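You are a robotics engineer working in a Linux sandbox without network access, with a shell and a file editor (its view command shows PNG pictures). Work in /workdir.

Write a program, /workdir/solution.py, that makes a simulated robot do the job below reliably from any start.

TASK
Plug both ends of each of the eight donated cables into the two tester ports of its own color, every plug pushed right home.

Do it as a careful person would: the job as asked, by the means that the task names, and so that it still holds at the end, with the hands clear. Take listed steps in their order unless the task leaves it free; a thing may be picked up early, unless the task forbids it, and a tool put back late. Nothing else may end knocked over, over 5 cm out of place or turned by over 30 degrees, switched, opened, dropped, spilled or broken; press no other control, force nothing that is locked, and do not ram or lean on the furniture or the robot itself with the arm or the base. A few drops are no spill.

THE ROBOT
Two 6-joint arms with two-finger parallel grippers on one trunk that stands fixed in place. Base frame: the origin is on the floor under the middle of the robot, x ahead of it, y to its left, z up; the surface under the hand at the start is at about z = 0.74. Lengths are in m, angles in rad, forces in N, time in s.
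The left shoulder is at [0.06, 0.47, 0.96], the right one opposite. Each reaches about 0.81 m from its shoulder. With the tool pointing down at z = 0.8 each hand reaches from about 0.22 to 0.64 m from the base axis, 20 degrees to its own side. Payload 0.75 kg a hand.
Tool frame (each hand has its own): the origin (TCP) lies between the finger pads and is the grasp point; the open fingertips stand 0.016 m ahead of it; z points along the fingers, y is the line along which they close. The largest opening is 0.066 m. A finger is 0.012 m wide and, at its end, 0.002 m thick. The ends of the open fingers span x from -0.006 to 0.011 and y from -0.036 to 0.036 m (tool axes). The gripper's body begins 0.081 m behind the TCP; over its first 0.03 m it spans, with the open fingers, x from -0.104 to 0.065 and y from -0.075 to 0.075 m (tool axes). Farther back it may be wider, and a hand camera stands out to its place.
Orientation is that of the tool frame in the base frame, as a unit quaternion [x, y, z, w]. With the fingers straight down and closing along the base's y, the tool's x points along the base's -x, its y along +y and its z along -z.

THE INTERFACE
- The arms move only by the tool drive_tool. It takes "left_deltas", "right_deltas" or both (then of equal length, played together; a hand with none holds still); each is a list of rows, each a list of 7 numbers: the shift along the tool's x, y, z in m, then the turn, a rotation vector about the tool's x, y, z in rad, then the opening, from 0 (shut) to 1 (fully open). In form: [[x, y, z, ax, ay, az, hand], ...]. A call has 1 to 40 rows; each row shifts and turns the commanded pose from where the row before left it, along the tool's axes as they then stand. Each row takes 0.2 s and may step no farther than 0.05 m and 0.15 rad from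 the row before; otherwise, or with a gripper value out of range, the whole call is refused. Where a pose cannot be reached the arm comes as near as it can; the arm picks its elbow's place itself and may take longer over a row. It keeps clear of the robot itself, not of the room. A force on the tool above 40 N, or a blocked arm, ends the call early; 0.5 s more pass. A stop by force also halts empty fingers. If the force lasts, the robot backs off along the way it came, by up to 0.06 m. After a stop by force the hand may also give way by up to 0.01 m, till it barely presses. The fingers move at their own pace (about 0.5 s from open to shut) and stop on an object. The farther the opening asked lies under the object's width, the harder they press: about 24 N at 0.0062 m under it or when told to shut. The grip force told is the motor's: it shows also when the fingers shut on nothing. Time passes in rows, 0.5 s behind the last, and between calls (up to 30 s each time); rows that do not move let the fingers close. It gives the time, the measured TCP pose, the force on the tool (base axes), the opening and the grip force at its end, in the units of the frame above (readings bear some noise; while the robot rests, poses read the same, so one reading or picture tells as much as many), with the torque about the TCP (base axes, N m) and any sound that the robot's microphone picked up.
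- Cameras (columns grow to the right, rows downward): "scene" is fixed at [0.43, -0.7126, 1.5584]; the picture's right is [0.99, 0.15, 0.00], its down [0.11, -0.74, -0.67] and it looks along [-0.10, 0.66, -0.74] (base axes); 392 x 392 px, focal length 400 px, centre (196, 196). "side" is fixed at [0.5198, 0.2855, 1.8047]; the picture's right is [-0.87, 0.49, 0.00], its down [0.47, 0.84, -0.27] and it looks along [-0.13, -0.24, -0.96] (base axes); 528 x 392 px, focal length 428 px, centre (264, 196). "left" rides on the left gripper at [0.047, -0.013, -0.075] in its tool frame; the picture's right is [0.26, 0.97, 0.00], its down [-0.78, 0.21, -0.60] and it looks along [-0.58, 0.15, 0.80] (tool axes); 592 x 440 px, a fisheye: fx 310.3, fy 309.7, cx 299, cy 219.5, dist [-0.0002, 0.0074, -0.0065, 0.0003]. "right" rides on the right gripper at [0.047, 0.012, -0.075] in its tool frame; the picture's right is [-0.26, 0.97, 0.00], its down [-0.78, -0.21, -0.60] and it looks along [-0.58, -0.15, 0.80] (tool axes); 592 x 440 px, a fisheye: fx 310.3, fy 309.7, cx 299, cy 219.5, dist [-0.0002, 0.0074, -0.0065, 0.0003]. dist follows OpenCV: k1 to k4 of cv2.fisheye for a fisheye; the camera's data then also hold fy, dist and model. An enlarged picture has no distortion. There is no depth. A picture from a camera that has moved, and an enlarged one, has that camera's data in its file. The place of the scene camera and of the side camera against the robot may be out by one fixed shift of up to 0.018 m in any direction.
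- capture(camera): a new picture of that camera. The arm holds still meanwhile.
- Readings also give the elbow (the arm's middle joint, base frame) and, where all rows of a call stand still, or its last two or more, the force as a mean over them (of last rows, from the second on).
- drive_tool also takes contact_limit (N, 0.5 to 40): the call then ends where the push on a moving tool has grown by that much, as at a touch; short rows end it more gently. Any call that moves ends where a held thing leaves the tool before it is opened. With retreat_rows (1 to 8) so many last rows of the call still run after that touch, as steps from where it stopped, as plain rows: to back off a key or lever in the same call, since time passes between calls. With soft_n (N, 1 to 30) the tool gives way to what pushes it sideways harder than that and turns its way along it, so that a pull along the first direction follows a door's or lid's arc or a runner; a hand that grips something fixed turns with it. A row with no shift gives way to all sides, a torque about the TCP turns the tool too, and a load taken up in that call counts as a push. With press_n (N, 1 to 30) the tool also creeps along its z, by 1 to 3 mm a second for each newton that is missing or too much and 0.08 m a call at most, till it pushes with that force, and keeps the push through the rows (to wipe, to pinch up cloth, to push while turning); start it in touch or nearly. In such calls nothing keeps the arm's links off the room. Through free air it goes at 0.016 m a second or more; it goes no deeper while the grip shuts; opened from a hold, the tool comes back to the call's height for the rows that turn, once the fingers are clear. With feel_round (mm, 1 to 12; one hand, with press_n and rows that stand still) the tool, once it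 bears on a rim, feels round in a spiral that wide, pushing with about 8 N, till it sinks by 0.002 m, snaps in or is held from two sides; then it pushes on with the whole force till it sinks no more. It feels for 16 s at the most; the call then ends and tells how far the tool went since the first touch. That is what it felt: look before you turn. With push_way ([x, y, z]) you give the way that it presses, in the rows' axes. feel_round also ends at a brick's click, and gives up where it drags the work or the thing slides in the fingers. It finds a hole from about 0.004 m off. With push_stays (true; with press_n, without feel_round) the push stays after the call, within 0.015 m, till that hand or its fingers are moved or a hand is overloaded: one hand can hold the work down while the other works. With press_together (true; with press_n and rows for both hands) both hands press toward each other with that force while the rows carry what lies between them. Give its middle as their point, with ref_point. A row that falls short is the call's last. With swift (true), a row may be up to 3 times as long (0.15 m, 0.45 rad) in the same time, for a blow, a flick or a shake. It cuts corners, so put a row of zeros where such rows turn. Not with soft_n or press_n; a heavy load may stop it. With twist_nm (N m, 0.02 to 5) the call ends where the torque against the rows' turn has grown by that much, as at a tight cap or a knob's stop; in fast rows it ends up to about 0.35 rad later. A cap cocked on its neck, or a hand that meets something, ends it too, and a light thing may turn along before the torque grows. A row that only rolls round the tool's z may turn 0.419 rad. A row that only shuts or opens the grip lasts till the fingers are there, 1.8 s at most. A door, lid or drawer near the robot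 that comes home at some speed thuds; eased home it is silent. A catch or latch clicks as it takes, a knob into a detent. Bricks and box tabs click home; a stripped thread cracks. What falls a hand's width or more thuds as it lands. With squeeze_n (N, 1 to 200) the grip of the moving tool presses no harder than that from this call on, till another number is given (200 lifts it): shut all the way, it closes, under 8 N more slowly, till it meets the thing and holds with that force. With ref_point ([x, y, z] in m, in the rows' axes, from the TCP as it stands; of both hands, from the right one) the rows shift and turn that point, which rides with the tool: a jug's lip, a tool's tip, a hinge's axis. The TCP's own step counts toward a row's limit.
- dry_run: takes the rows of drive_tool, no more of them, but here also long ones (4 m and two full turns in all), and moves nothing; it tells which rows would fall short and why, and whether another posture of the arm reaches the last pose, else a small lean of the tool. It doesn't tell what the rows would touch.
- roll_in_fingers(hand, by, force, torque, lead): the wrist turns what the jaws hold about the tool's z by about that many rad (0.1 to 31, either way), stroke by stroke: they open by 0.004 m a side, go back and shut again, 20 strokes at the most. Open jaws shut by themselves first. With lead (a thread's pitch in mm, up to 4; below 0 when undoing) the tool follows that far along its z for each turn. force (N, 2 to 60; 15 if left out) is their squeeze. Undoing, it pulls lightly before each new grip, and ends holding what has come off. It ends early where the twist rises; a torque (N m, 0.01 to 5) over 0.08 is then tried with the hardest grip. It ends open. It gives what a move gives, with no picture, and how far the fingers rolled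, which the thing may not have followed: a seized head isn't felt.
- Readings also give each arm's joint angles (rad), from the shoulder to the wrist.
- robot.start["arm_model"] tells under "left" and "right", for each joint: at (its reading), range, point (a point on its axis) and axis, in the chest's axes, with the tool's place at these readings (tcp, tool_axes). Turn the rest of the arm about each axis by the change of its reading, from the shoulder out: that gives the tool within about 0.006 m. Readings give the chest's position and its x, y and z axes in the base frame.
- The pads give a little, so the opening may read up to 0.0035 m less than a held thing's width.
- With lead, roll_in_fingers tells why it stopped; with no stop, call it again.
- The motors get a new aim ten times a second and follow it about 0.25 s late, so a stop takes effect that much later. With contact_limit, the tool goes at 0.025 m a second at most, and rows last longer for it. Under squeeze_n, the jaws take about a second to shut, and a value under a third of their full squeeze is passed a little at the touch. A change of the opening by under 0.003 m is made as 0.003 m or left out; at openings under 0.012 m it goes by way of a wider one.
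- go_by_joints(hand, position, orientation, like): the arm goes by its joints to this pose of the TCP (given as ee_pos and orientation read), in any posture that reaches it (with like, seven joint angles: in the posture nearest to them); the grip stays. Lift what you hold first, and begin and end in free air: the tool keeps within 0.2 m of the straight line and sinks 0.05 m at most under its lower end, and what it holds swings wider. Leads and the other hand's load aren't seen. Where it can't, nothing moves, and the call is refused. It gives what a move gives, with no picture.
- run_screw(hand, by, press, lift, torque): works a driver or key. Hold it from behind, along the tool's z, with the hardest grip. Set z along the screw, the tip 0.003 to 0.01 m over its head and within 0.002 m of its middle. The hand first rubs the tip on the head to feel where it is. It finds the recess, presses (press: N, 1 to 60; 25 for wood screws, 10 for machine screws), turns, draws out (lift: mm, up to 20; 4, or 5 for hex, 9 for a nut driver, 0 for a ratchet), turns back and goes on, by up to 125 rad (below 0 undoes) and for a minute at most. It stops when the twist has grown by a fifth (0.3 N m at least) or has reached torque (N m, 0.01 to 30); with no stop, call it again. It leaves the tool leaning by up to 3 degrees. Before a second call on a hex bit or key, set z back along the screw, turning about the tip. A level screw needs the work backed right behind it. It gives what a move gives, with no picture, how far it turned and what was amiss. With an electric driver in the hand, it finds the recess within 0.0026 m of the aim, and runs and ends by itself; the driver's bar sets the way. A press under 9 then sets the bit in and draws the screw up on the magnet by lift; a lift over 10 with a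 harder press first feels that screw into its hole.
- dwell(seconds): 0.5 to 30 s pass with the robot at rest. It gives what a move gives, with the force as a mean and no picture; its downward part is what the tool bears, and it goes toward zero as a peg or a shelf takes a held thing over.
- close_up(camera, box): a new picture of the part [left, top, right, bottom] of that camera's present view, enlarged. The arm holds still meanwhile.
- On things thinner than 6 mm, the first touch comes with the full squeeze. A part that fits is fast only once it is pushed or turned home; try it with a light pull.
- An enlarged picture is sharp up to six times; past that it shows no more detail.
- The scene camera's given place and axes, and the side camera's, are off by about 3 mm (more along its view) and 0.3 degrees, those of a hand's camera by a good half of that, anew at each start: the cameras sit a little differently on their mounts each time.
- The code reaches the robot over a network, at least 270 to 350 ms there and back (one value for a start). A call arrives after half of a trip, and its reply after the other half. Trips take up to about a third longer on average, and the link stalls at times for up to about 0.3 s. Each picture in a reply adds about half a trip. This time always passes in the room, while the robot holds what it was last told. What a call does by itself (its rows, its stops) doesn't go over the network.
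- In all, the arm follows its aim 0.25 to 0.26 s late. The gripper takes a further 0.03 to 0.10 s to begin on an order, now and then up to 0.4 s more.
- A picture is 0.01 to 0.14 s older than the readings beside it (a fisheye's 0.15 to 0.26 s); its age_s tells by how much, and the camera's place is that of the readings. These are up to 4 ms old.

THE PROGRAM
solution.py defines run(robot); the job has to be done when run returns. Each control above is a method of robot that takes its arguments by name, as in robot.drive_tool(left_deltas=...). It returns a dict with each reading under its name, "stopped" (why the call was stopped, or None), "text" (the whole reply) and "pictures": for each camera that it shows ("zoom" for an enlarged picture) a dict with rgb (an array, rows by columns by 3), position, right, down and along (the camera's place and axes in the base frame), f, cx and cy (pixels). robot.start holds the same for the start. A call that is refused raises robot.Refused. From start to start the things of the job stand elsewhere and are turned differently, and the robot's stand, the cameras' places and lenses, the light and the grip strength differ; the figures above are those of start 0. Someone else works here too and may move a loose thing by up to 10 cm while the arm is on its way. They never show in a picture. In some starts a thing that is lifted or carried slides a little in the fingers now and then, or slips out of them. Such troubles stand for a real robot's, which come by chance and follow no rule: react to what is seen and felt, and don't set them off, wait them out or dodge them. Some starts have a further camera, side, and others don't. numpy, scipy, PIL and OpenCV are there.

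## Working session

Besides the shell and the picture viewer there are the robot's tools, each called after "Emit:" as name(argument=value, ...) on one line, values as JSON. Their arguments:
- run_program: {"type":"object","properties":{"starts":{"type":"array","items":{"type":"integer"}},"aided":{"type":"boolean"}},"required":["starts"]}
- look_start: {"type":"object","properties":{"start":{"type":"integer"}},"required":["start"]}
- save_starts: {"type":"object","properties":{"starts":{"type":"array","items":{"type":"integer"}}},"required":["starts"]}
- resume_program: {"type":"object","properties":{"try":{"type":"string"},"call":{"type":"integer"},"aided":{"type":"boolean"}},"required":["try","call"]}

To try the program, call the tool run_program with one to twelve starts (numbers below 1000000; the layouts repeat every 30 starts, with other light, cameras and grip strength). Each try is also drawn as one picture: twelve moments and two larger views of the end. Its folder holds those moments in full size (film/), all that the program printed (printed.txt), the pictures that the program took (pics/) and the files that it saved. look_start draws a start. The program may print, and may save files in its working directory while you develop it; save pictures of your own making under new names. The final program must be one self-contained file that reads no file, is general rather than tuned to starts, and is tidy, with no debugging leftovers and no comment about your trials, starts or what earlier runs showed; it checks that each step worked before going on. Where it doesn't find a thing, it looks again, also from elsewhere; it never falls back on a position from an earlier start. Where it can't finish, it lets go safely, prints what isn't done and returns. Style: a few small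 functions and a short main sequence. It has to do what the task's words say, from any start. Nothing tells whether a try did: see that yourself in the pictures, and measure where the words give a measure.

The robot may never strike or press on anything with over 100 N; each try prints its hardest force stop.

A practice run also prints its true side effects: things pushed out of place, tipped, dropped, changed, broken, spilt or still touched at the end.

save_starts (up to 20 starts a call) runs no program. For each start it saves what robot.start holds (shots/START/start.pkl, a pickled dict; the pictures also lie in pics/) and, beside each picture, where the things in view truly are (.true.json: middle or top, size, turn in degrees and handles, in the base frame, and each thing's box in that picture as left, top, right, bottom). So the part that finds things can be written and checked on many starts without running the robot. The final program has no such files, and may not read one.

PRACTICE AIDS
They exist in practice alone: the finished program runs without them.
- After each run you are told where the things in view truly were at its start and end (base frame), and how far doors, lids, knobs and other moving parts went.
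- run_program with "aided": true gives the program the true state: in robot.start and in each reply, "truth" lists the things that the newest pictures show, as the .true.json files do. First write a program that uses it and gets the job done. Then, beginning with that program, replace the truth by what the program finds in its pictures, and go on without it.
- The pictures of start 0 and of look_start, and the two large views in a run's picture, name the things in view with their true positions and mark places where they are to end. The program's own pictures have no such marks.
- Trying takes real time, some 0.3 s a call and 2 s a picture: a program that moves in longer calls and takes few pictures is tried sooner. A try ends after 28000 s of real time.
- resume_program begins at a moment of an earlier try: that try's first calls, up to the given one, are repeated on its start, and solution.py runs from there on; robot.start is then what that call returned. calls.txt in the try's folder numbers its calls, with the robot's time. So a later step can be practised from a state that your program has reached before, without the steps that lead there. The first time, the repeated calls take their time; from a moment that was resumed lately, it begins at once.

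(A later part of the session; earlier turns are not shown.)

View /workdir/v/b.png

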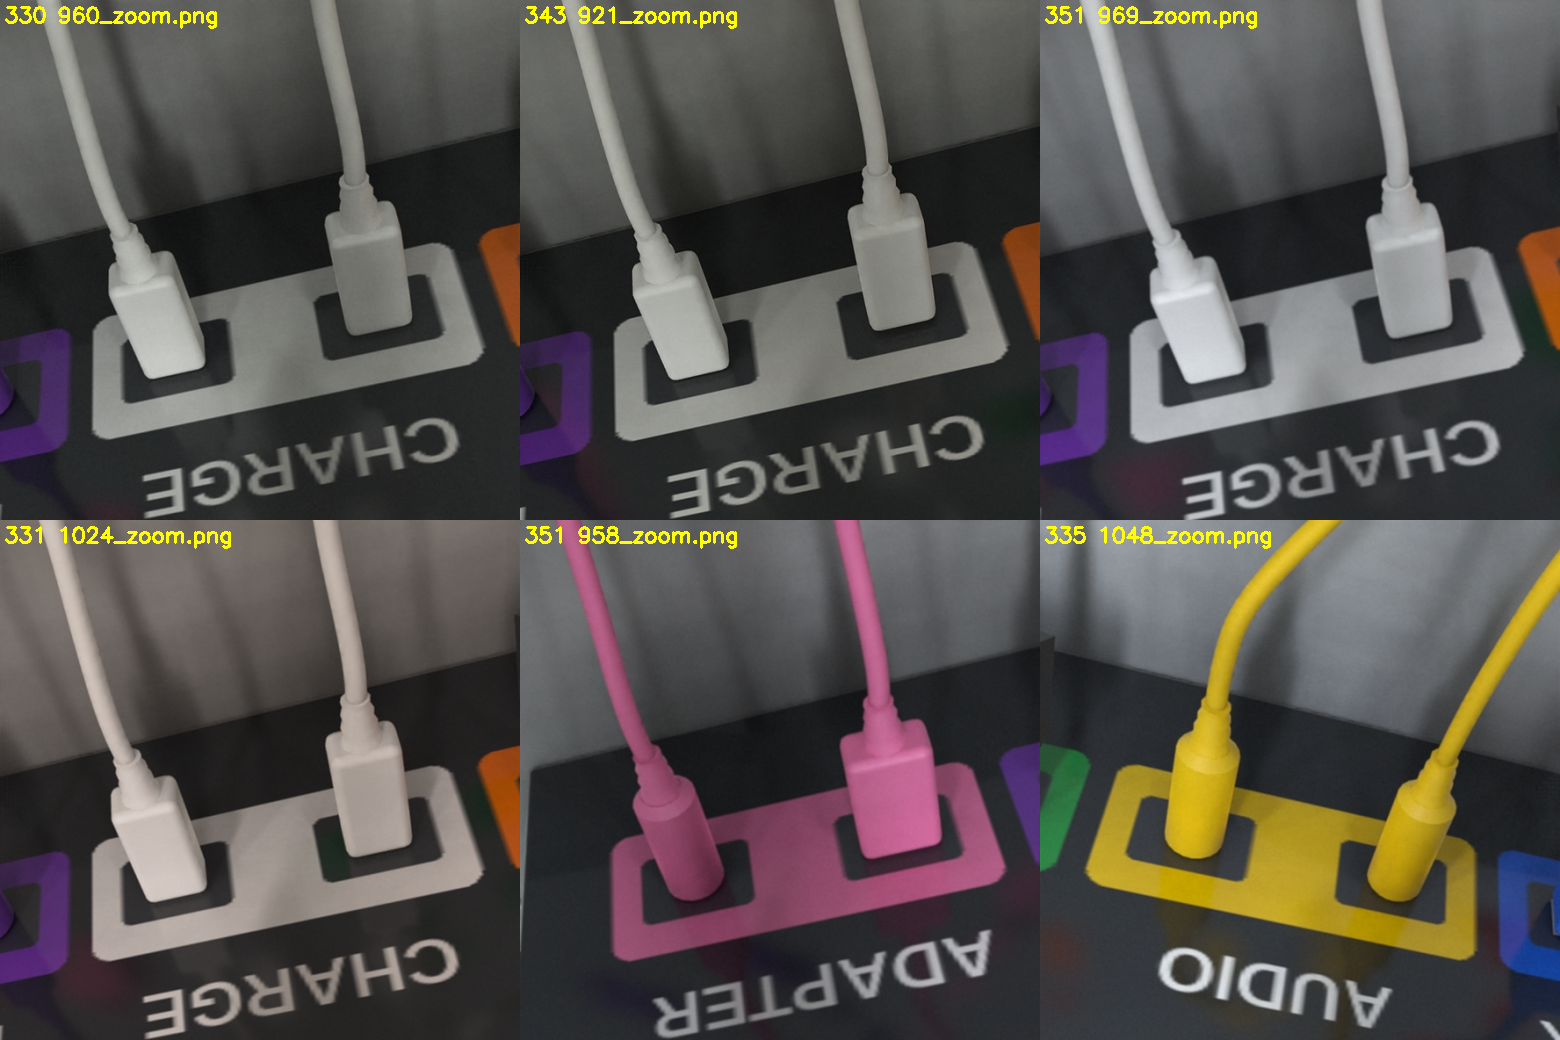

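```bash
cd /workdir && sed -n 1,560p solution.py
```

```text
"""Plug both ends of eight cables into the tester ports of their own colour.

All work is done in the tester's frame: origin on the table under the middle of the port face,
x into the tester, y to the left, z up. Each hand camera finds its own pose from the printed face,
which corrects the arm's readings.
"""
from collections import Counter, namedtuple
from itertools import chain

import cv2
import numpy as np
from scipy import ndimage
from scipy.spatial.transform import Rotation

COLOURS = ("red", "blue", "yellow", "green", "orange", "white", "purple", "pink")
HUES = (1, 222, 46, 133, 21, None, 267, 333)
WHITE, PINK, DARK, GREY = 5, 7, 8, 9

TABLE_Z, TABLE_EDGE = 0.74, -0.3
FACE_HALF_LENGTH, FACE_BOTTOM, FACE_TOP = 0.378, 0.0012, 0.1088
PANEL_PITCH, PORT_OFFSET, PORT_Z = 0.09, 0.0225, 0.0515
PANEL_HALF, BEZEL_HALF = (0.0421, 0.01826), (0.0127, 0.0096)


# ---------------------------------------------------------------- geometry

def pose(position=(0, 0, 0), rotation=np.eye(3)):
    out = np.eye(4)
    out[:3, :3], out[:3, 3] = rotation, position
    return out


def turn(axis, angle):
    return Rotation.from_euler(axis, angle).as_matrix()


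def twist(six):
    return pose(six[:3], Rotation.from_rotvec(six[3:6]).as_matrix())


def untwist(matrix):
    return np.r_[matrix[:3, 3], Rotation.from_matrix(matrix[:3, :3]).as_rotvec()]


def inverse(matrix):
    return pose(-matrix[:3, 3] @ matrix[:3, :3], matrix[:3, :3].T)


def between(one, other, share):
    """The pose that lies this share of the straight way from one to the other."""
    spin = untwist(inverse(one) @ other)[3:]
    return pose(one[:3, 3] + share * (other - one)[:3, 3], one[:3, :3] @ Rotation.from_rotvec(share * spin).as_matrix())


def carry(matrix, points):
    return np.asarray(points) @ matrix[:3, :3].T + matrix[:3, 3]


def unit(vectors):
    return vectors / np.maximum(np.linalg.norm(vectors, axis=-1, keepdims=True), 1e-12)


def distance(one, other):
    return np.linalg.norm(one[:3, 3] - other[:3, 3])


def panel_y(colour):
    return (3.5 - colour) * PANEL_PITCH


def slopes(function, x):
    at = function(x)
    return at, np.transpose([(function(x + 1e-6 * e) - at) / 1e-6 for e in np.eye(len(x))])


def robust_fit(residuals, prior, scale, x, rounds=5):
    """Gauss-Newton from x with a Cauchy loss and a prior covariance about zero; gives the result and its covariance."""
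    stiffness = np.linalg.inv(prior)
    for _ in range(rounds):
        r, jac = slopes(residuals, x)
        weight = 1 / (scale ** 2 + r ** 2)
        normal = jac.T @ (jac * weight[:, None]) + stiffness
        x = x - np.linalg.solve(normal, jac.T @ (weight * r) + stiffness @ x)
    return x, np.linalg.inv(normal)


def spread(*sigmas):
    return np.diag(np.hstack(sigmas) ** 2)


# ---------------------------------------------------------------- pictures

class View:
    """A colour-balanced picture with its lens and its pose."""

    def __init__(self, picture, gains=None):
        axes = np.array([picture["right"], picture["down"], picture["along"]], float).T
        self.read = pose(picture["position"], Rotation.from_matrix(axes).as_matrix())
        self.pose = self.read
        self.focal = np.array([picture["f"], picture.get("fy", picture["f"])], float)
        self.centre = np.array([picture["cx"], picture["cy"]]) - 0.5
        self.dist = np.array(picture["dist"]) if picture.get("model") == "fisheye" else None
        raw = np.asarray(picture["rgb"], np.float32) / 255
        self.gains = grey_gains(raw) if gains is None else gains
        self.rgb = np.minimum(raw * self.gains, np.float32(self.gains.min()))
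        self.size = np.array(raw.shape[1::-1])

    def bend(self, angle):
        return 1 + sum(k * angle ** (2 * i + 2) for i, k in enumerate(self.dist))

    def project(self, points, at=None):
        at = self.pose if at is None else at
        d = (np.asarray(points) - at[:3, 3]) @ at[:3, :3]
        if self.dist is None:
            return d[..., :2] / np.maximum(d[..., 2:], 1e-4) * self.focal + self.centre
        radius = np.maximum(np.hypot(d[..., 0], d[..., 1]), 1e-9)
        angle = np.minimum(np.arctan2(radius, d[..., 2]), 1.5)
        return d[..., :2] * (angle * self.bend(angle) / radius)[..., None] * self.focal + self.centre

    def hit(self, pixels, height):
        """Where the rays through these pixels meet the level plane at this height."""
        flat = (np.asarray(pixels, float) - self.centre) / self.focal
        if self.dist is not None:
            radius = np.maximum(np.linalg.norm(flat, axis=-1, keepdims=True), 1e-9)
            flat = flat * np.tan(radius / self.bend(radius)) / radius
        rays = np.concatenate([flat, np.ones_like(flat[..., :1])], -1) @ self.pose[:3, :3].T
        return self.pose[:3, 3] + rays * (height - self.pose[2, 3]) / rays[..., 2:]

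    def inside(self, pixels, margin=2):
        return np.all((pixels >= margin) & (pixels <= self.size - 1 - margin), axis=-1)

    def sample(self, pixels, image=None, how=cv2.INTER_LINEAR):
        pixels = np.asarray(pixels, np.float32)
        return cv2.remap(self.rgb if image is None else image, pixels[..., 0], pixels[..., 1], how)


def grey_gains(rgb):
    top, low = rgb.max(2), rgb.min(2)
    grey = rgb[(low > 0.7 * top) & (top > 0.3) & (top < 0.93)]
    if len(grey) < 500:
        return np.ones(3, np.float32)
    tint = np.median(grey / grey.mean(1, keepdims=True), axis=0)
    return (1 / tint).astype(np.float32)


def classify(rgb):
    """Gives each pixel a cable colour, DARK or GREY. White is left to the caller: it depends on the surroundings."""
    hue, saturation, value = np.moveaxis(cv2.cvtColor(np.ascontiguousarray(rgb), cv2.COLOR_RGB2HSV), -1, 0)
    labels = np.where(value < 0.3, DARK, GREY).astype(np.uint8)
    vivid = saturation * value > 0.09
    for colour, (below, above, least) in {0: (12, 9, 0.45), 1: (20, 17, 0.35), 2: (11, 18, 0.42), 3: (25, 22, 0.3),
                                          4: (10, 12, 0.52), 6: (20, 22, 0.3), 7: (25, 14, 0.17)}.items():
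        off = (hue - HUES[colour] + 180) % 360 - 180
        labels[vivid & (off > -below) & (off < above) & (saturation > least)] = colour
    return labels


def find_steps(signal, width):
    """Strength and sub-sample place of each falling step along the rows of signal."""
    kernel = np.r_[np.ones(width), 0, -np.ones(width)] / width
    drop = ndimage.correlate1d(signal, kernel, axis=1, mode="nearest")
    before, after = np.roll(drop, 1, 1), np.roll(drop, -1, 1)
    peak = (drop >= before) & (drop > after)
    peak[:, :width + 1] = peak[:, -width - 1:] = False
    shift = 0.5 * (before - after) / np.minimum(before + after - 2 * drop, -1e-6)
    return np.where(peak, drop, 0), np.arange(signal.shape[1]) + np.clip(shift, -0.5, 0.5)


# ---------------------------------------------------------------- the tester

def face_edges():
    """Points on the face's printed edges, their bright-to-dark directions and the colour of the bright side."""
    rows = []

    def rectangle(y, half, sign, colour, corner):
        for side in (-1, 1):
            rows.extend((y + t, PORT_Z + side * half[1], 0, side * sign, colour)
                        for t in np.arange(corner - half[0], half[0] - corner + 1e-4, 0.0035))
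            rows.extend((y + side * half[0], PORT_Z + t, side * sign, 0, colour)
                        for t in np.arange(corner - half[1], half[1] - corner + 1e-4, 0.0025))

    for colour in range(8):
        rectangle(panel_y(colour), PANEL_HALF, 1, colour, 0.0057)
        for side in (-1, 1):
            rectangle(panel_y(colour) + side * PORT_OFFSET, BEZEL_HALF, -1, colour, 0.0039)
    for y in np.arange(-0.37, 0.371, 0.005):
        rows += [(y, FACE_BOTTOM, 0, 1, GREY), (y, FACE_TOP, 0, -1, GREY)]
    rows = np.array(rows)
    flat = np.zeros((len(rows), 1))
    colours = np.where(rows[:, 4] == WHITE, GREY, rows[:, 4]).astype(int)
    return np.hstack([flat, rows[:, :2]]), np.hstack([flat, rows[:, 2:4]]), colours


FACE_POINTS, FACE_NORMALS, FACE_COLOURS = face_edges()


def match_face(view, reach):
    """Looks up to reach pixels either side of each model edge for the real one."""
    pixels = view.project(FACE_POINTS)
    along = view.project(FACE_POINTS + 1e-4 * np.cross(FACE_NORMALS, (1, 0, 0))) - pixels
    across = view.project(FACE_POINTS + 1e-4 * FACE_NORMALS) - pixels
    normals = unit(along[:, ::-1] * (1, -1))
    scale = np.sum(normals * across, axis=1) * 10
    normals *= np.sign(scale)[:, None]
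    index = np.flatnonzero(view.inside(pixels, 4) & (abs(scale) > 0.3))
    if not len(index):
        return index, np.zeros((0, 2)), np.zeros((0, 2))
    offsets = np.arange(-reach - 4, reach + 4.1, 0.5)
    profile = view.sample(pixels[index, None] + normals[index, None] * offsets[:, None])
    value = profile.max(2)
    strength, place = find_steps(value, 3)
    bright, dark = np.roll(value, 5, 1), np.roll(value, -5, 1)
    labels = np.roll(classify(profile), 5, 1)
    strength *= (labels == FACE_COLOURS[index, None]) & (bright > 1.4 * dark) & (dark > 0.02)
    strength *= abs(offsets) <= reach
    best = np.argmax(np.minimum(strength, 0.1) * (1 - 0.3 * abs(offsets) / reach) + 0.02 * strength, axis=1)
    rows = np.arange(len(index))
    found = strength[rows, best] > 0.03
    index, shift = index[found], offsets[0] + 0.5 * place[rows, best][found]
    return index, pixels[index] + normals[index] * shift[:, None], normals[index]


def snap_face(view, reach):
    """Turns the view by up to reach pixels so that the panels' colours lie inside their model edges."""
    panel = abs(FACE_POINTS[:, 2] - PORT_Z) < 0.03
    bright = view.project((FACE_POINTS - 0.0025 * FACE_NORMALS)[panel])
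    dark = view.project((FACE_POINTS + 0.0025 * FACE_NORMALS)[panel])
    seen = view.inside(bright, -reach) & (np.linalg.norm(bright - dark, axis=1) > 1.5)
    labels = np.pad(classify(view.rgb), 3 * reach + 200, constant_values=DARK)
    shifts = np.stack(np.meshgrid(*[np.arange(-reach, reach + 1, 2)] * 2), -1).reshape(-1, 2)

    def shows(pixels):
        at = np.clip(np.rint(pixels[seen]), -2 * reach - 190, view.size + 2 * reach + 190).astype(int)
        at = at[None] + shifts[:, None] + 3 * reach + 200
        return labels[at[..., 1], at[..., 0]] == FACE_COLOURS[panel][seen]

    score = (shows(bright) & ~shows(dark)) @ np.where(FACE_COLOURS[panel][seen] == GREY, 0.4, 1)
    du, dv = shifts[np.argmax(score * (1 - 0.2 * np.linalg.norm(shifts, axis=1) / reach))] / view.focal
    view.pose = view.pose @ twist([0, 0, 0, dv, -du, 0])


def track_face(view, expected, prior, reaches):
    """Fits the view's pose to the face, as a step from the expected pose.

    Gives the step, its covariance, and how many coloured edge points agree with it.
    """
    step, doubt, agree = untwist(inverse(expected) @ view.pose), prior, 0
    for reach in reaches:
        index, pixels, normals = match_face(view, reach)
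        if len(index) < 12:
            return step, prior, 0

        def residuals(x):
            return np.sum((view.project(FACE_POINTS[index], expected @ twist(x)) - pixels) * normals, axis=1)

        step, doubt = robust_fit(residuals, prior, max(0.25 * reach, 0.7), step)
        view.pose = expected @ twist(step)
        agree = np.sum((abs(residuals(step)) < 0.8) & (FACE_COLOURS[index] != GREY))
    return step, doubt, agree


def search_tester(view):
    """Candidate poses of the tester in the base frame, best first, from the colours of its panels and top strips."""
    points, colours = [], []
    for colour in (c for c in range(8) if c != WHITE):
        y = panel_y(colour)
        points += [(0, y + dy, PORT_Z + dz) for dy, dz in ((0, 0), (-0.03, 0.014), (0.03, -0.014))]
        points += [(0.016, y + dy, FACE_TOP) for dy in (-0.03, 0, 0.03)]
        colours += [colour] * 6
    labels = classify(view.rgb)
    maps = np.array([cv2.GaussianBlur((labels == c).astype(np.float32), (0, 0), 2.5) for c in range(8)])
    maps = np.minimum(maps, 0.5)
    shifts = np.stack(np.meshgrid(np.arange(0.36, 0.76, 0.007), np.arange(-0.3, 0.3, 0.01),
                                  TABLE_Z + np.array([-0.02, 0, 0.02])), -1).reshape(-1, 3)
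    found = []
    for yaw in np.radians(np.arange(-24, 25, 3)):
        pixels = view.project((np.array(points) @ turn("z", yaw).T)[None] + shifts[:, None])
        column, row = np.moveaxis(np.clip(np.rint(pixels), 0, view.size - 1).astype(int), -1, 0)
        score = (maps[colours, row, column] * view.inside(pixels)).sum(1)
        found.append((score.max(), pose(shifts[score.argmax()], turn("z", yaw))))
    return [where for _, where in sorted(found, key=lambda item: -item[0])[:4]]


def locate_tester(view):
    """Sets the view's pose with no prior knowledge; gives the number of edge points that agree."""
    results = []
    for where in search_tester(view):
        view.pose = inverse(where) @ view.read
        agree = track_face(view, view.pose, spread([0.02] * 3, [0.05] * 3), (8, 6, 4, 3, 2, 2))[2]
        results.append((agree, view.pose))
    agree, view.pose = max(results, key=lambda item: item[0])
    return agree


# ---------------------------------------------------------------- kinematics

class Chain:
    """The six moving joints of an arm, in the base frame."""

    def __init__(self, start, side):
        model = start["arm_model"][side]
        self.used = [i for i, axis in enumerate(model["axis"]) if np.any(axis)]
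        chest = pose(start["chest position"], np.array(start["chest axes"]).T)
        self.home, self.limits = np.array(model["at"])[self.used], np.array(model["range"])[self.used]
        self.axes = unit(np.array(model["axis"])[self.used] @ chest[:3, :3].T)
        self.points = carry(chest, np.array(model["point"])[self.used])
        self.tool = chest @ pose(model["tcp"], Rotation.from_matrix(np.array(model["tool_axes"]).T).as_matrix())

    def forward(self, angles):
        """The tool's pose and its Jacobian (shift, then turn, in base axes)."""
        moved, axes, points = np.eye(4), [], []
        turns = Rotation.from_rotvec(self.axes * (angles - self.home)[:, None]).as_matrix()
        for axis, point, rotation in zip(self.axes, self.points, turns):
            axes.append(moved[:3, :3] @ axis)
            points.append(carry(moved, point))
            moved = moved @ pose(point - rotation @ point, rotation)
        tool = moved @ self.tool
        return tool, np.vstack([np.cross(axes, tool[:3, 3] - points).T, np.transpose(axes)])

    def solve(self, target, angles):
        """Joint angles near the given ones for a tool pose, and how far they miss it."""
        for _ in range(25):
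            tool, jac = self.forward(angles)
            error = np.r_[target[:3, 3] - tool[:3, 3], Rotation.from_matrix(target[:3, :3] @ tool[:3, :3].T).as_rotvec()]
            miss = np.linalg.norm(error * (1, 1, 1, 0.2, 0.2, 0.2))
            if miss < 2e-6:
                break
            step = np.linalg.solve(jac.T @ jac + 1e-5 * np.eye(6), jac.T @ error)
            angles = np.clip(angles + step * min(1, 0.4 / max(abs(step).max(), 1e-9)), *self.limits.T)
        return angles, miss


class Calibration:
    """Learns, from every picture of the tester, how an arm's readings are off.

    The errors are the base's place in the tester's frame, an offset of each joint and the camera's seat.
    """

    def __init__(self, chain, view):
        self.chain, self.base = chain, view.pose @ inverse(view.read)
        self.errors = np.zeros(18)
        self.doubt = spread([0.04] * 3, [0.1] * 3, [0.015, 0.015, 0.015, 0.06, 0.04, 0.04], [0.0017] * 3, [0.003] * 3)

    def origin(self):
        return self.base @ twist(self.errors[:6])

    def tool(self, angles, errors=None):
        """Where the tool truly stands, in the tester's frame, at these joint readings."""
        errors = self.errors if errors is None else errors
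        return self.base @ twist(errors[:6]) @ self.chain.forward(angles + errors[6:12])[0]

    def angles(self, tool, near):
        """The joint readings that put the tool there, and how far they miss it."""
        angles, miss = self.chain.solve(inverse(self.origin()) @ tool, near + self.errors[6:12])
        return angles - self.errors[6:12], miss

    def camera(self, view, angles, errors=None):
        errors = self.errors if errors is None else errors
        return self.tool(angles, errors) @ twist(errors[12:]) @ inverse(self.chain.forward(angles)[0]) @ view.read

    def learn(self, view, angles):
        """Sets the view's pose, from the tester's face if that shows and else from the readings."""
        self.doubt[6:12, 6:12] += spread([0.0002] * 6)
        view.pose = expected = self.camera(view, angles)
        _, jac = slopes(lambda x: untwist(inverse(expected) @ self.camera(view, angles, x)), self.errors)
        prior = jac @ self.doubt @ jac.T + spread([0.0004] * 3, [0.0015] * 3)
        for search in (np.trace(prior[:3, :3]) > 0.003 ** 2, True):
            view.pose = expected
            if search:
                snap_face(view, 50)
            step, doubt, agree = track_face(view, expected, prior, (10, 6, 4, 3, 2, 2) if search else (5, 3, 2))
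            if agree >= 25 and step @ np.linalg.solve(prior, step) < 60:
                gain = self.doubt @ jac.T @ np.linalg.inv(prior)
                self.errors = self.errors + gain @ step
                self.doubt = self.doubt - gain @ (prior - doubt) @ gain.T
                return
        view.pose = expected


# ---------------------------------------------------------------- plugs

Kind = namedtuple("Kind", "name round width height tip")
USB_A = Kind("USB-A", False, 0.017, 0.0109, 0.009)
USB_C = Kind("USB-C", False, 0.014, 0.0102, 0.006)
NETWORK = Kind("network", False, 0.015, 0.0138, 0.013)
VIDEO = Kind("video", False, 0.021, 0.0118, 0.009)
SMALL_JACK = Kind("small jack", True, 0.0122, 0.0122, 0.014)
LARGE_JACK = Kind("large jack", True, 0.0147, 0.0147, 0.030)
BARREL = Kind("barrel", True, 0.0128, 0.0128, 0.010)
PORT_KINDS = ((USB_A, USB_C), (NETWORK,) * 2, (SMALL_JACK,) * 2, (VIDEO,) * 2,
              (LARGE_JACK,) * 2, (USB_C,) * 2, (BARREL,) * 2, (USB_A, BARREL))
HALF_BODY, SLEEVE_LENGTH, CORNER = 0.014, 0.012, 0.0019


def ring(x, radius, count=32):
    angles = np.arange(count) * 2 * np.pi / count
    return np.c_[np.full(count, x), radius * np.cos(angles), radius * np.sin(angles)]


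def body_points(kind):
    """Points whose hull is the plug's body; the origin is its middle, x points to the tip."""
    core = np.array([HALF_BODY, kind.width / 2, kind.height / 2]) - CORNER
    if kind.round:
        front = [ring(core[0] + CORNER * np.sin(a), core[1] + CORNER * np.cos(a)) for a in np.linspace(0, np.pi / 2, 4)]
        return np.vstack(front + [ring(-0.0123, kind.width / 2), ring(-HALF_BODY, core[1])])
    eighth = unit(np.array([(i, j, 4 - i - j) for i in range(5) for j in range(5 - i)], float))
    signs = np.array([(i, j, k) for i in (-1, 1) for j in (-1, 1) for k in (-1, 1)])
    return ((core + CORNER * eighth)[None] * signs[:, None]).reshape(-1, 3)


SLEEVE = np.vstack([ring(-HALF_BODY, 0.0044, 12), ring(-HALF_BODY - SLEEVE_LENGTH, 0.0028, 12)])


def outline(view, kind, where, count=120):
    """Evenly spaced points of the body's silhouette: in the plug's frame, in the picture, and their outward normals."""
    points = body_points(kind)
    pixels = view.project(carry(where, points))
    hull = cv2.convexHull(pixels.astype(np.float32), returnPoints=False)[:, 0]
    hull = np.r_[hull, hull[0]]
    sides = np.diff(pixels[hull], axis=0)
    run = np.r_[0, np.cumsum(np.linalg.norm(sides, axis=1))]
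    at = (np.arange(count) + 0.5) * run[-1] / count
    points = np.transpose([np.interp(at, run, axis) for axis in points[hull].T])
    normals = unit(sides[np.searchsorted(run, at) - 1][:, ::-1] * (1, -1))
    pixels = view.project(carry(where, points))
    normals *= np.sign(np.sum(normals * (pixels - pixels.mean(0)), axis=1))[:, None]
    sleeve = cv2.convexHull(view.project(carry(where, SLEEVE)).astype(np.float32))
    free = np.array([cv2.pointPolygonTest(sleeve, (float(u), float(v)), True) < -0.008 * run[-1] for u, v in pixels])
    keep = free & view.inside(pixels, 3)
    return points[keep], pixels[keep], normals[keep]


def colour_signal(rgb, colour):
    """How strongly each pixel shows the given cable colour."""
    if colour == WHITE:
        return 2 * rgb.min(-1) - rgb.max(-1)
    pure = cv2.cvtColor(np.float32([[[HUES[colour], 1, 1]]]), cv2.COLOR_HSV2RGB)[0, 0]
    axis = unit(pure - pure.mean())
    chroma = rgb - rgb.mean(-1, keepdims=True)
    along = chroma @ axis
    return along - 2 * np.maximum(abs(chroma @ np.cross(axis, unit(np.ones(3)))) - 0.15 * along, 0)


def match_outline(view, colour, kind, where, reach, part):
    """Finds the body's real edge within reach (m) of each silhouette point of that part: all, ends or rear."""
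    points, pixels, normals = outline(view, kind, where)
    if part != "all":
        across = unit(view.project(carry(where, points + (0, 1e-4, 0))) - pixels)
        clear = (points[:, 0] < -0.009) | (abs(np.sum(across * normals, axis=1)) < 0.5 if part == "ends" else points[:, 0] < -0.004)
        points, pixels, normals = points[clear], pixels[clear], normals[clear]
    if not len(points):
        return points, pixels, normals
    per_metre = view.focal[0] / np.linalg.norm(where[:3, 3] - view.pose[:3, 3])
    pace = max(0.5, per_metre * reach / 25)
    reach, width = max(reach * per_metre, 2), int(np.clip(2.5 / pace, 2, 4))
    offsets = np.arange(-reach - (width + 2) * pace, reach + (width + 2.5) * pace, pace)
    signal = colour_signal(view.sample(pixels[:, None] + normals[:, None] * offsets[:, None]), colour)
    strength, place = find_steps(ndimage.gaussian_filter1d(signal, 0.7 / pace, axis=1), width)
    level = np.percentile(signal[:, 0], 70)
    if colour != WHITE:
        strength *= np.roll(signal, -2 * width, 1) < 0.6 * np.roll(signal, 2 * width, 1)
    best, rows = np.argmax(strength * (1 - 0.4 * abs(offsets) / reach), axis=1), np.arange(len(points))
    found = strength[rows, best] > max(0.025, (0.05 if colour == WHITE else 0.15) * level)
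    shift = offsets[0] + pace * place[rows, best]
    return points[found], (pixels + normals * shift[:, None])[found], normals[found]


def fit_plug(views, colour, kind, where, slack, reaches, part="all", pivot=0.0):
    """Moves a plug's pose, within slack (its own axes), onto its silhouettes; gives the pose and the share that agrees.

    It turns about the point at pivot on its axis. A seventh unknown lets the silhouette swell or shrink a little,
    as it does with light and blur.
    """
    step, share, hinge = np.zeros(7), 0.0, pose(pivot * np.eye(3)[0])
    scales = [view.focal[0] / distance(where, view.pose) for view in views]

    def moved(x):
        return where @ hinge @ twist(x) @ inverse(hinge)

    def residuals(x):
        return np.hstack([np.sum((view.project(carry(moved(x), points)) - pixels) * normals, axis=1) / scale + x[6]
                          for view, scale, (points, pixels, normals) in zip(views, scales, edges)])

    for reach in reaches:
        edges = [match_outline(view, colour, kind, moved(step), reach, part) for view in views]
        if sum(len(points) for points, _, _ in edges) < 12:
            return where, 0.0
        step, _ = robust_fit(residuals, spread(slack, 5e-5), max(0.2 * reach, 0.7 / min(scales)), step)
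        share = np.sum(abs(residuals(step)) < max(0.0003, 0.8 / min(scales))) / 120 / len(views)
    return moved(step), share


# ---------------------------------------------------------------- the table from above

class TableMap:
    """What a view shows on the table, as colour labels on a millimetre grid; rows run along x, columns along y."""

    ORIGIN, SHAPE = np.array([-0.42, -0.56]), (460, 1120)

    def __init__(self, view):
        x, y = np.indices(self.SHAPE) * 0.001 + self.ORIGIN[:, None, None]
        pixels = view.project(np.dstack([x, y, np.full(self.SHAPE, 0.006)]))
        rgb = view.sample(pixels)
        self.labels = classify(rgb)
        self.seen = view.inside(pixels) & ((x < -0.006) | (abs(y) > FACE_HALF_LENGTH + 0.01))
        light = cv2.GaussianBlur(rgb.min(2), (0, 0), 0.7)
        plain = ndimage.binary_erosion((self.labels == GREY) & self.seen, iterations=2)
        unshaded = cv2.morphologyEx(np.where(plain, light, 1), cv2.MORPH_CLOSE, np.ones((9, 9)))
        table = cv2.morphologyEx(unshaded, cv2.MORPH_OPEN, np.ones((41, 41)))
        self.labels[(self.labels == GREY) & (light > 1.13 * table + 0.01)] = WHITE
        chroma = np.ptp(rgb, axis=2)
        self.labels[(self.labels == PINK) & (chroma < 0.5 * cv2.dilate(chroma, np.ones((5, 5))))] = GREY
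        self.labels[~self.seen] = DARK
        self.things = self.labels < DARK

    def cells(self, points):
        return np.clip(np.rint((points[..., :2] - self.ORIGIN) * 1000), 0, np.array(self.SHAPE) - 1).astype(int)

    def erase(self, view, points):
        """Takes the hull of these points, as the view shows it, out of things."""
        corners = self.cells(view.hit(view.project(points), 0.006))[:, ::-1].astype(np.int32)
        mask = cv2.fillConvexPoly(np.zeros(self.SHAPE, np.uint8), cv2.convexHull(corners), 1)
        self.things &= ~ndimage.binary_dilation(mask, iterations=2)

    def read(self, grid, points):
        return grid[tuple(np.moveaxis(self.cells(points), -1, 0))]


def patch(x_range, y_range, mirror=False):
    points = np.mgrid[x_range[0]:x_range[1] + 0.1:2, y_range[0]:y_range[1] + 0.1:2].reshape(2, -1).T / 1000
    return np.vstack([points, points * (1, -1)]) if mirror else points


def spot_plugs(table, colour):
    """Rough poses of this colour's plugs, each with its score, best first."""
    gaps = ndimage.label(table.labels != colour)[0]
    mine = ((gaps == 0) | (np.bincount(gaps.ravel()) < 400)[gaps]).astype(np.float32)
    bulk = cv2.GaussianBlur(mine, (0, 0), 4)
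    evidence = cv2.GaussianBlur(np.maximum(mine, 0.3 * (table.labels < DARK), dtype=np.float32), (0, 0), 0.8)
    half = 500 * max(kind.width for kind in PORT_KINDS[colour])
    core = 500 * min(kind.width for kind in PORT_KINDS[colour]) // 1 - 1
    parts = ((patch((-11, 11), (-core, core)), 1), (patch((-11, 11), (half + 2, half + 4), True), -0.5),
             (patch((-24, -16), (-1, 1)), 0.3), (patch((-26, -19), (6, 8), True), -0.3),
             (patch((16, 20), (-4, 4)), -0.4))
    points = np.vstack([part for part, _ in parts])
    weights = np.hstack([np.full(len(part), weight / len(part)) for part, weight in parts])
    yaws, shifts = np.radians(np.arange(-180, 180, 7.5)), np.mgrid[-9:10:1.5, -9:10:1.5].reshape(2, -1).T / 1000
    turned = np.array([points @ turn("z", yaw)[:2, :2].T for yaw in yaws])
    peaks = np.argwhere((bulk > 0.5) & (bulk == cv2.dilate(bulk, np.ones((11, 11)))))
    lumpy = bulk - cv2.GaussianBlur(mine, (0, 0), 14)
    found = []
    for peak in peaks[np.argsort(-lumpy[tuple(peaks.T)])][:10] * 0.001 + table.ORIGIN:
        score = table.read(evidence, peak + shifts[:, None, None] + turned) @ weights - 0.15 * np.maximum(abs(yaws) - 1.9, 0)
        shift, yaw = np.unravel_index(score.argmax(), score.shape)
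        found.append((score.max(), pose([*(peak + shifts[shift]), 0.006], turn("z", yaws[yaw]))))
    kept = []
    for score, where in sorted(found, key=lambda item: -item[0]):
        if score > 0.7 and where[0, 3] > TABLE_EDGE and all(distance(where, other) > 0.012 for _, other in kept):
            kept.append((score, where))
    return kept
```

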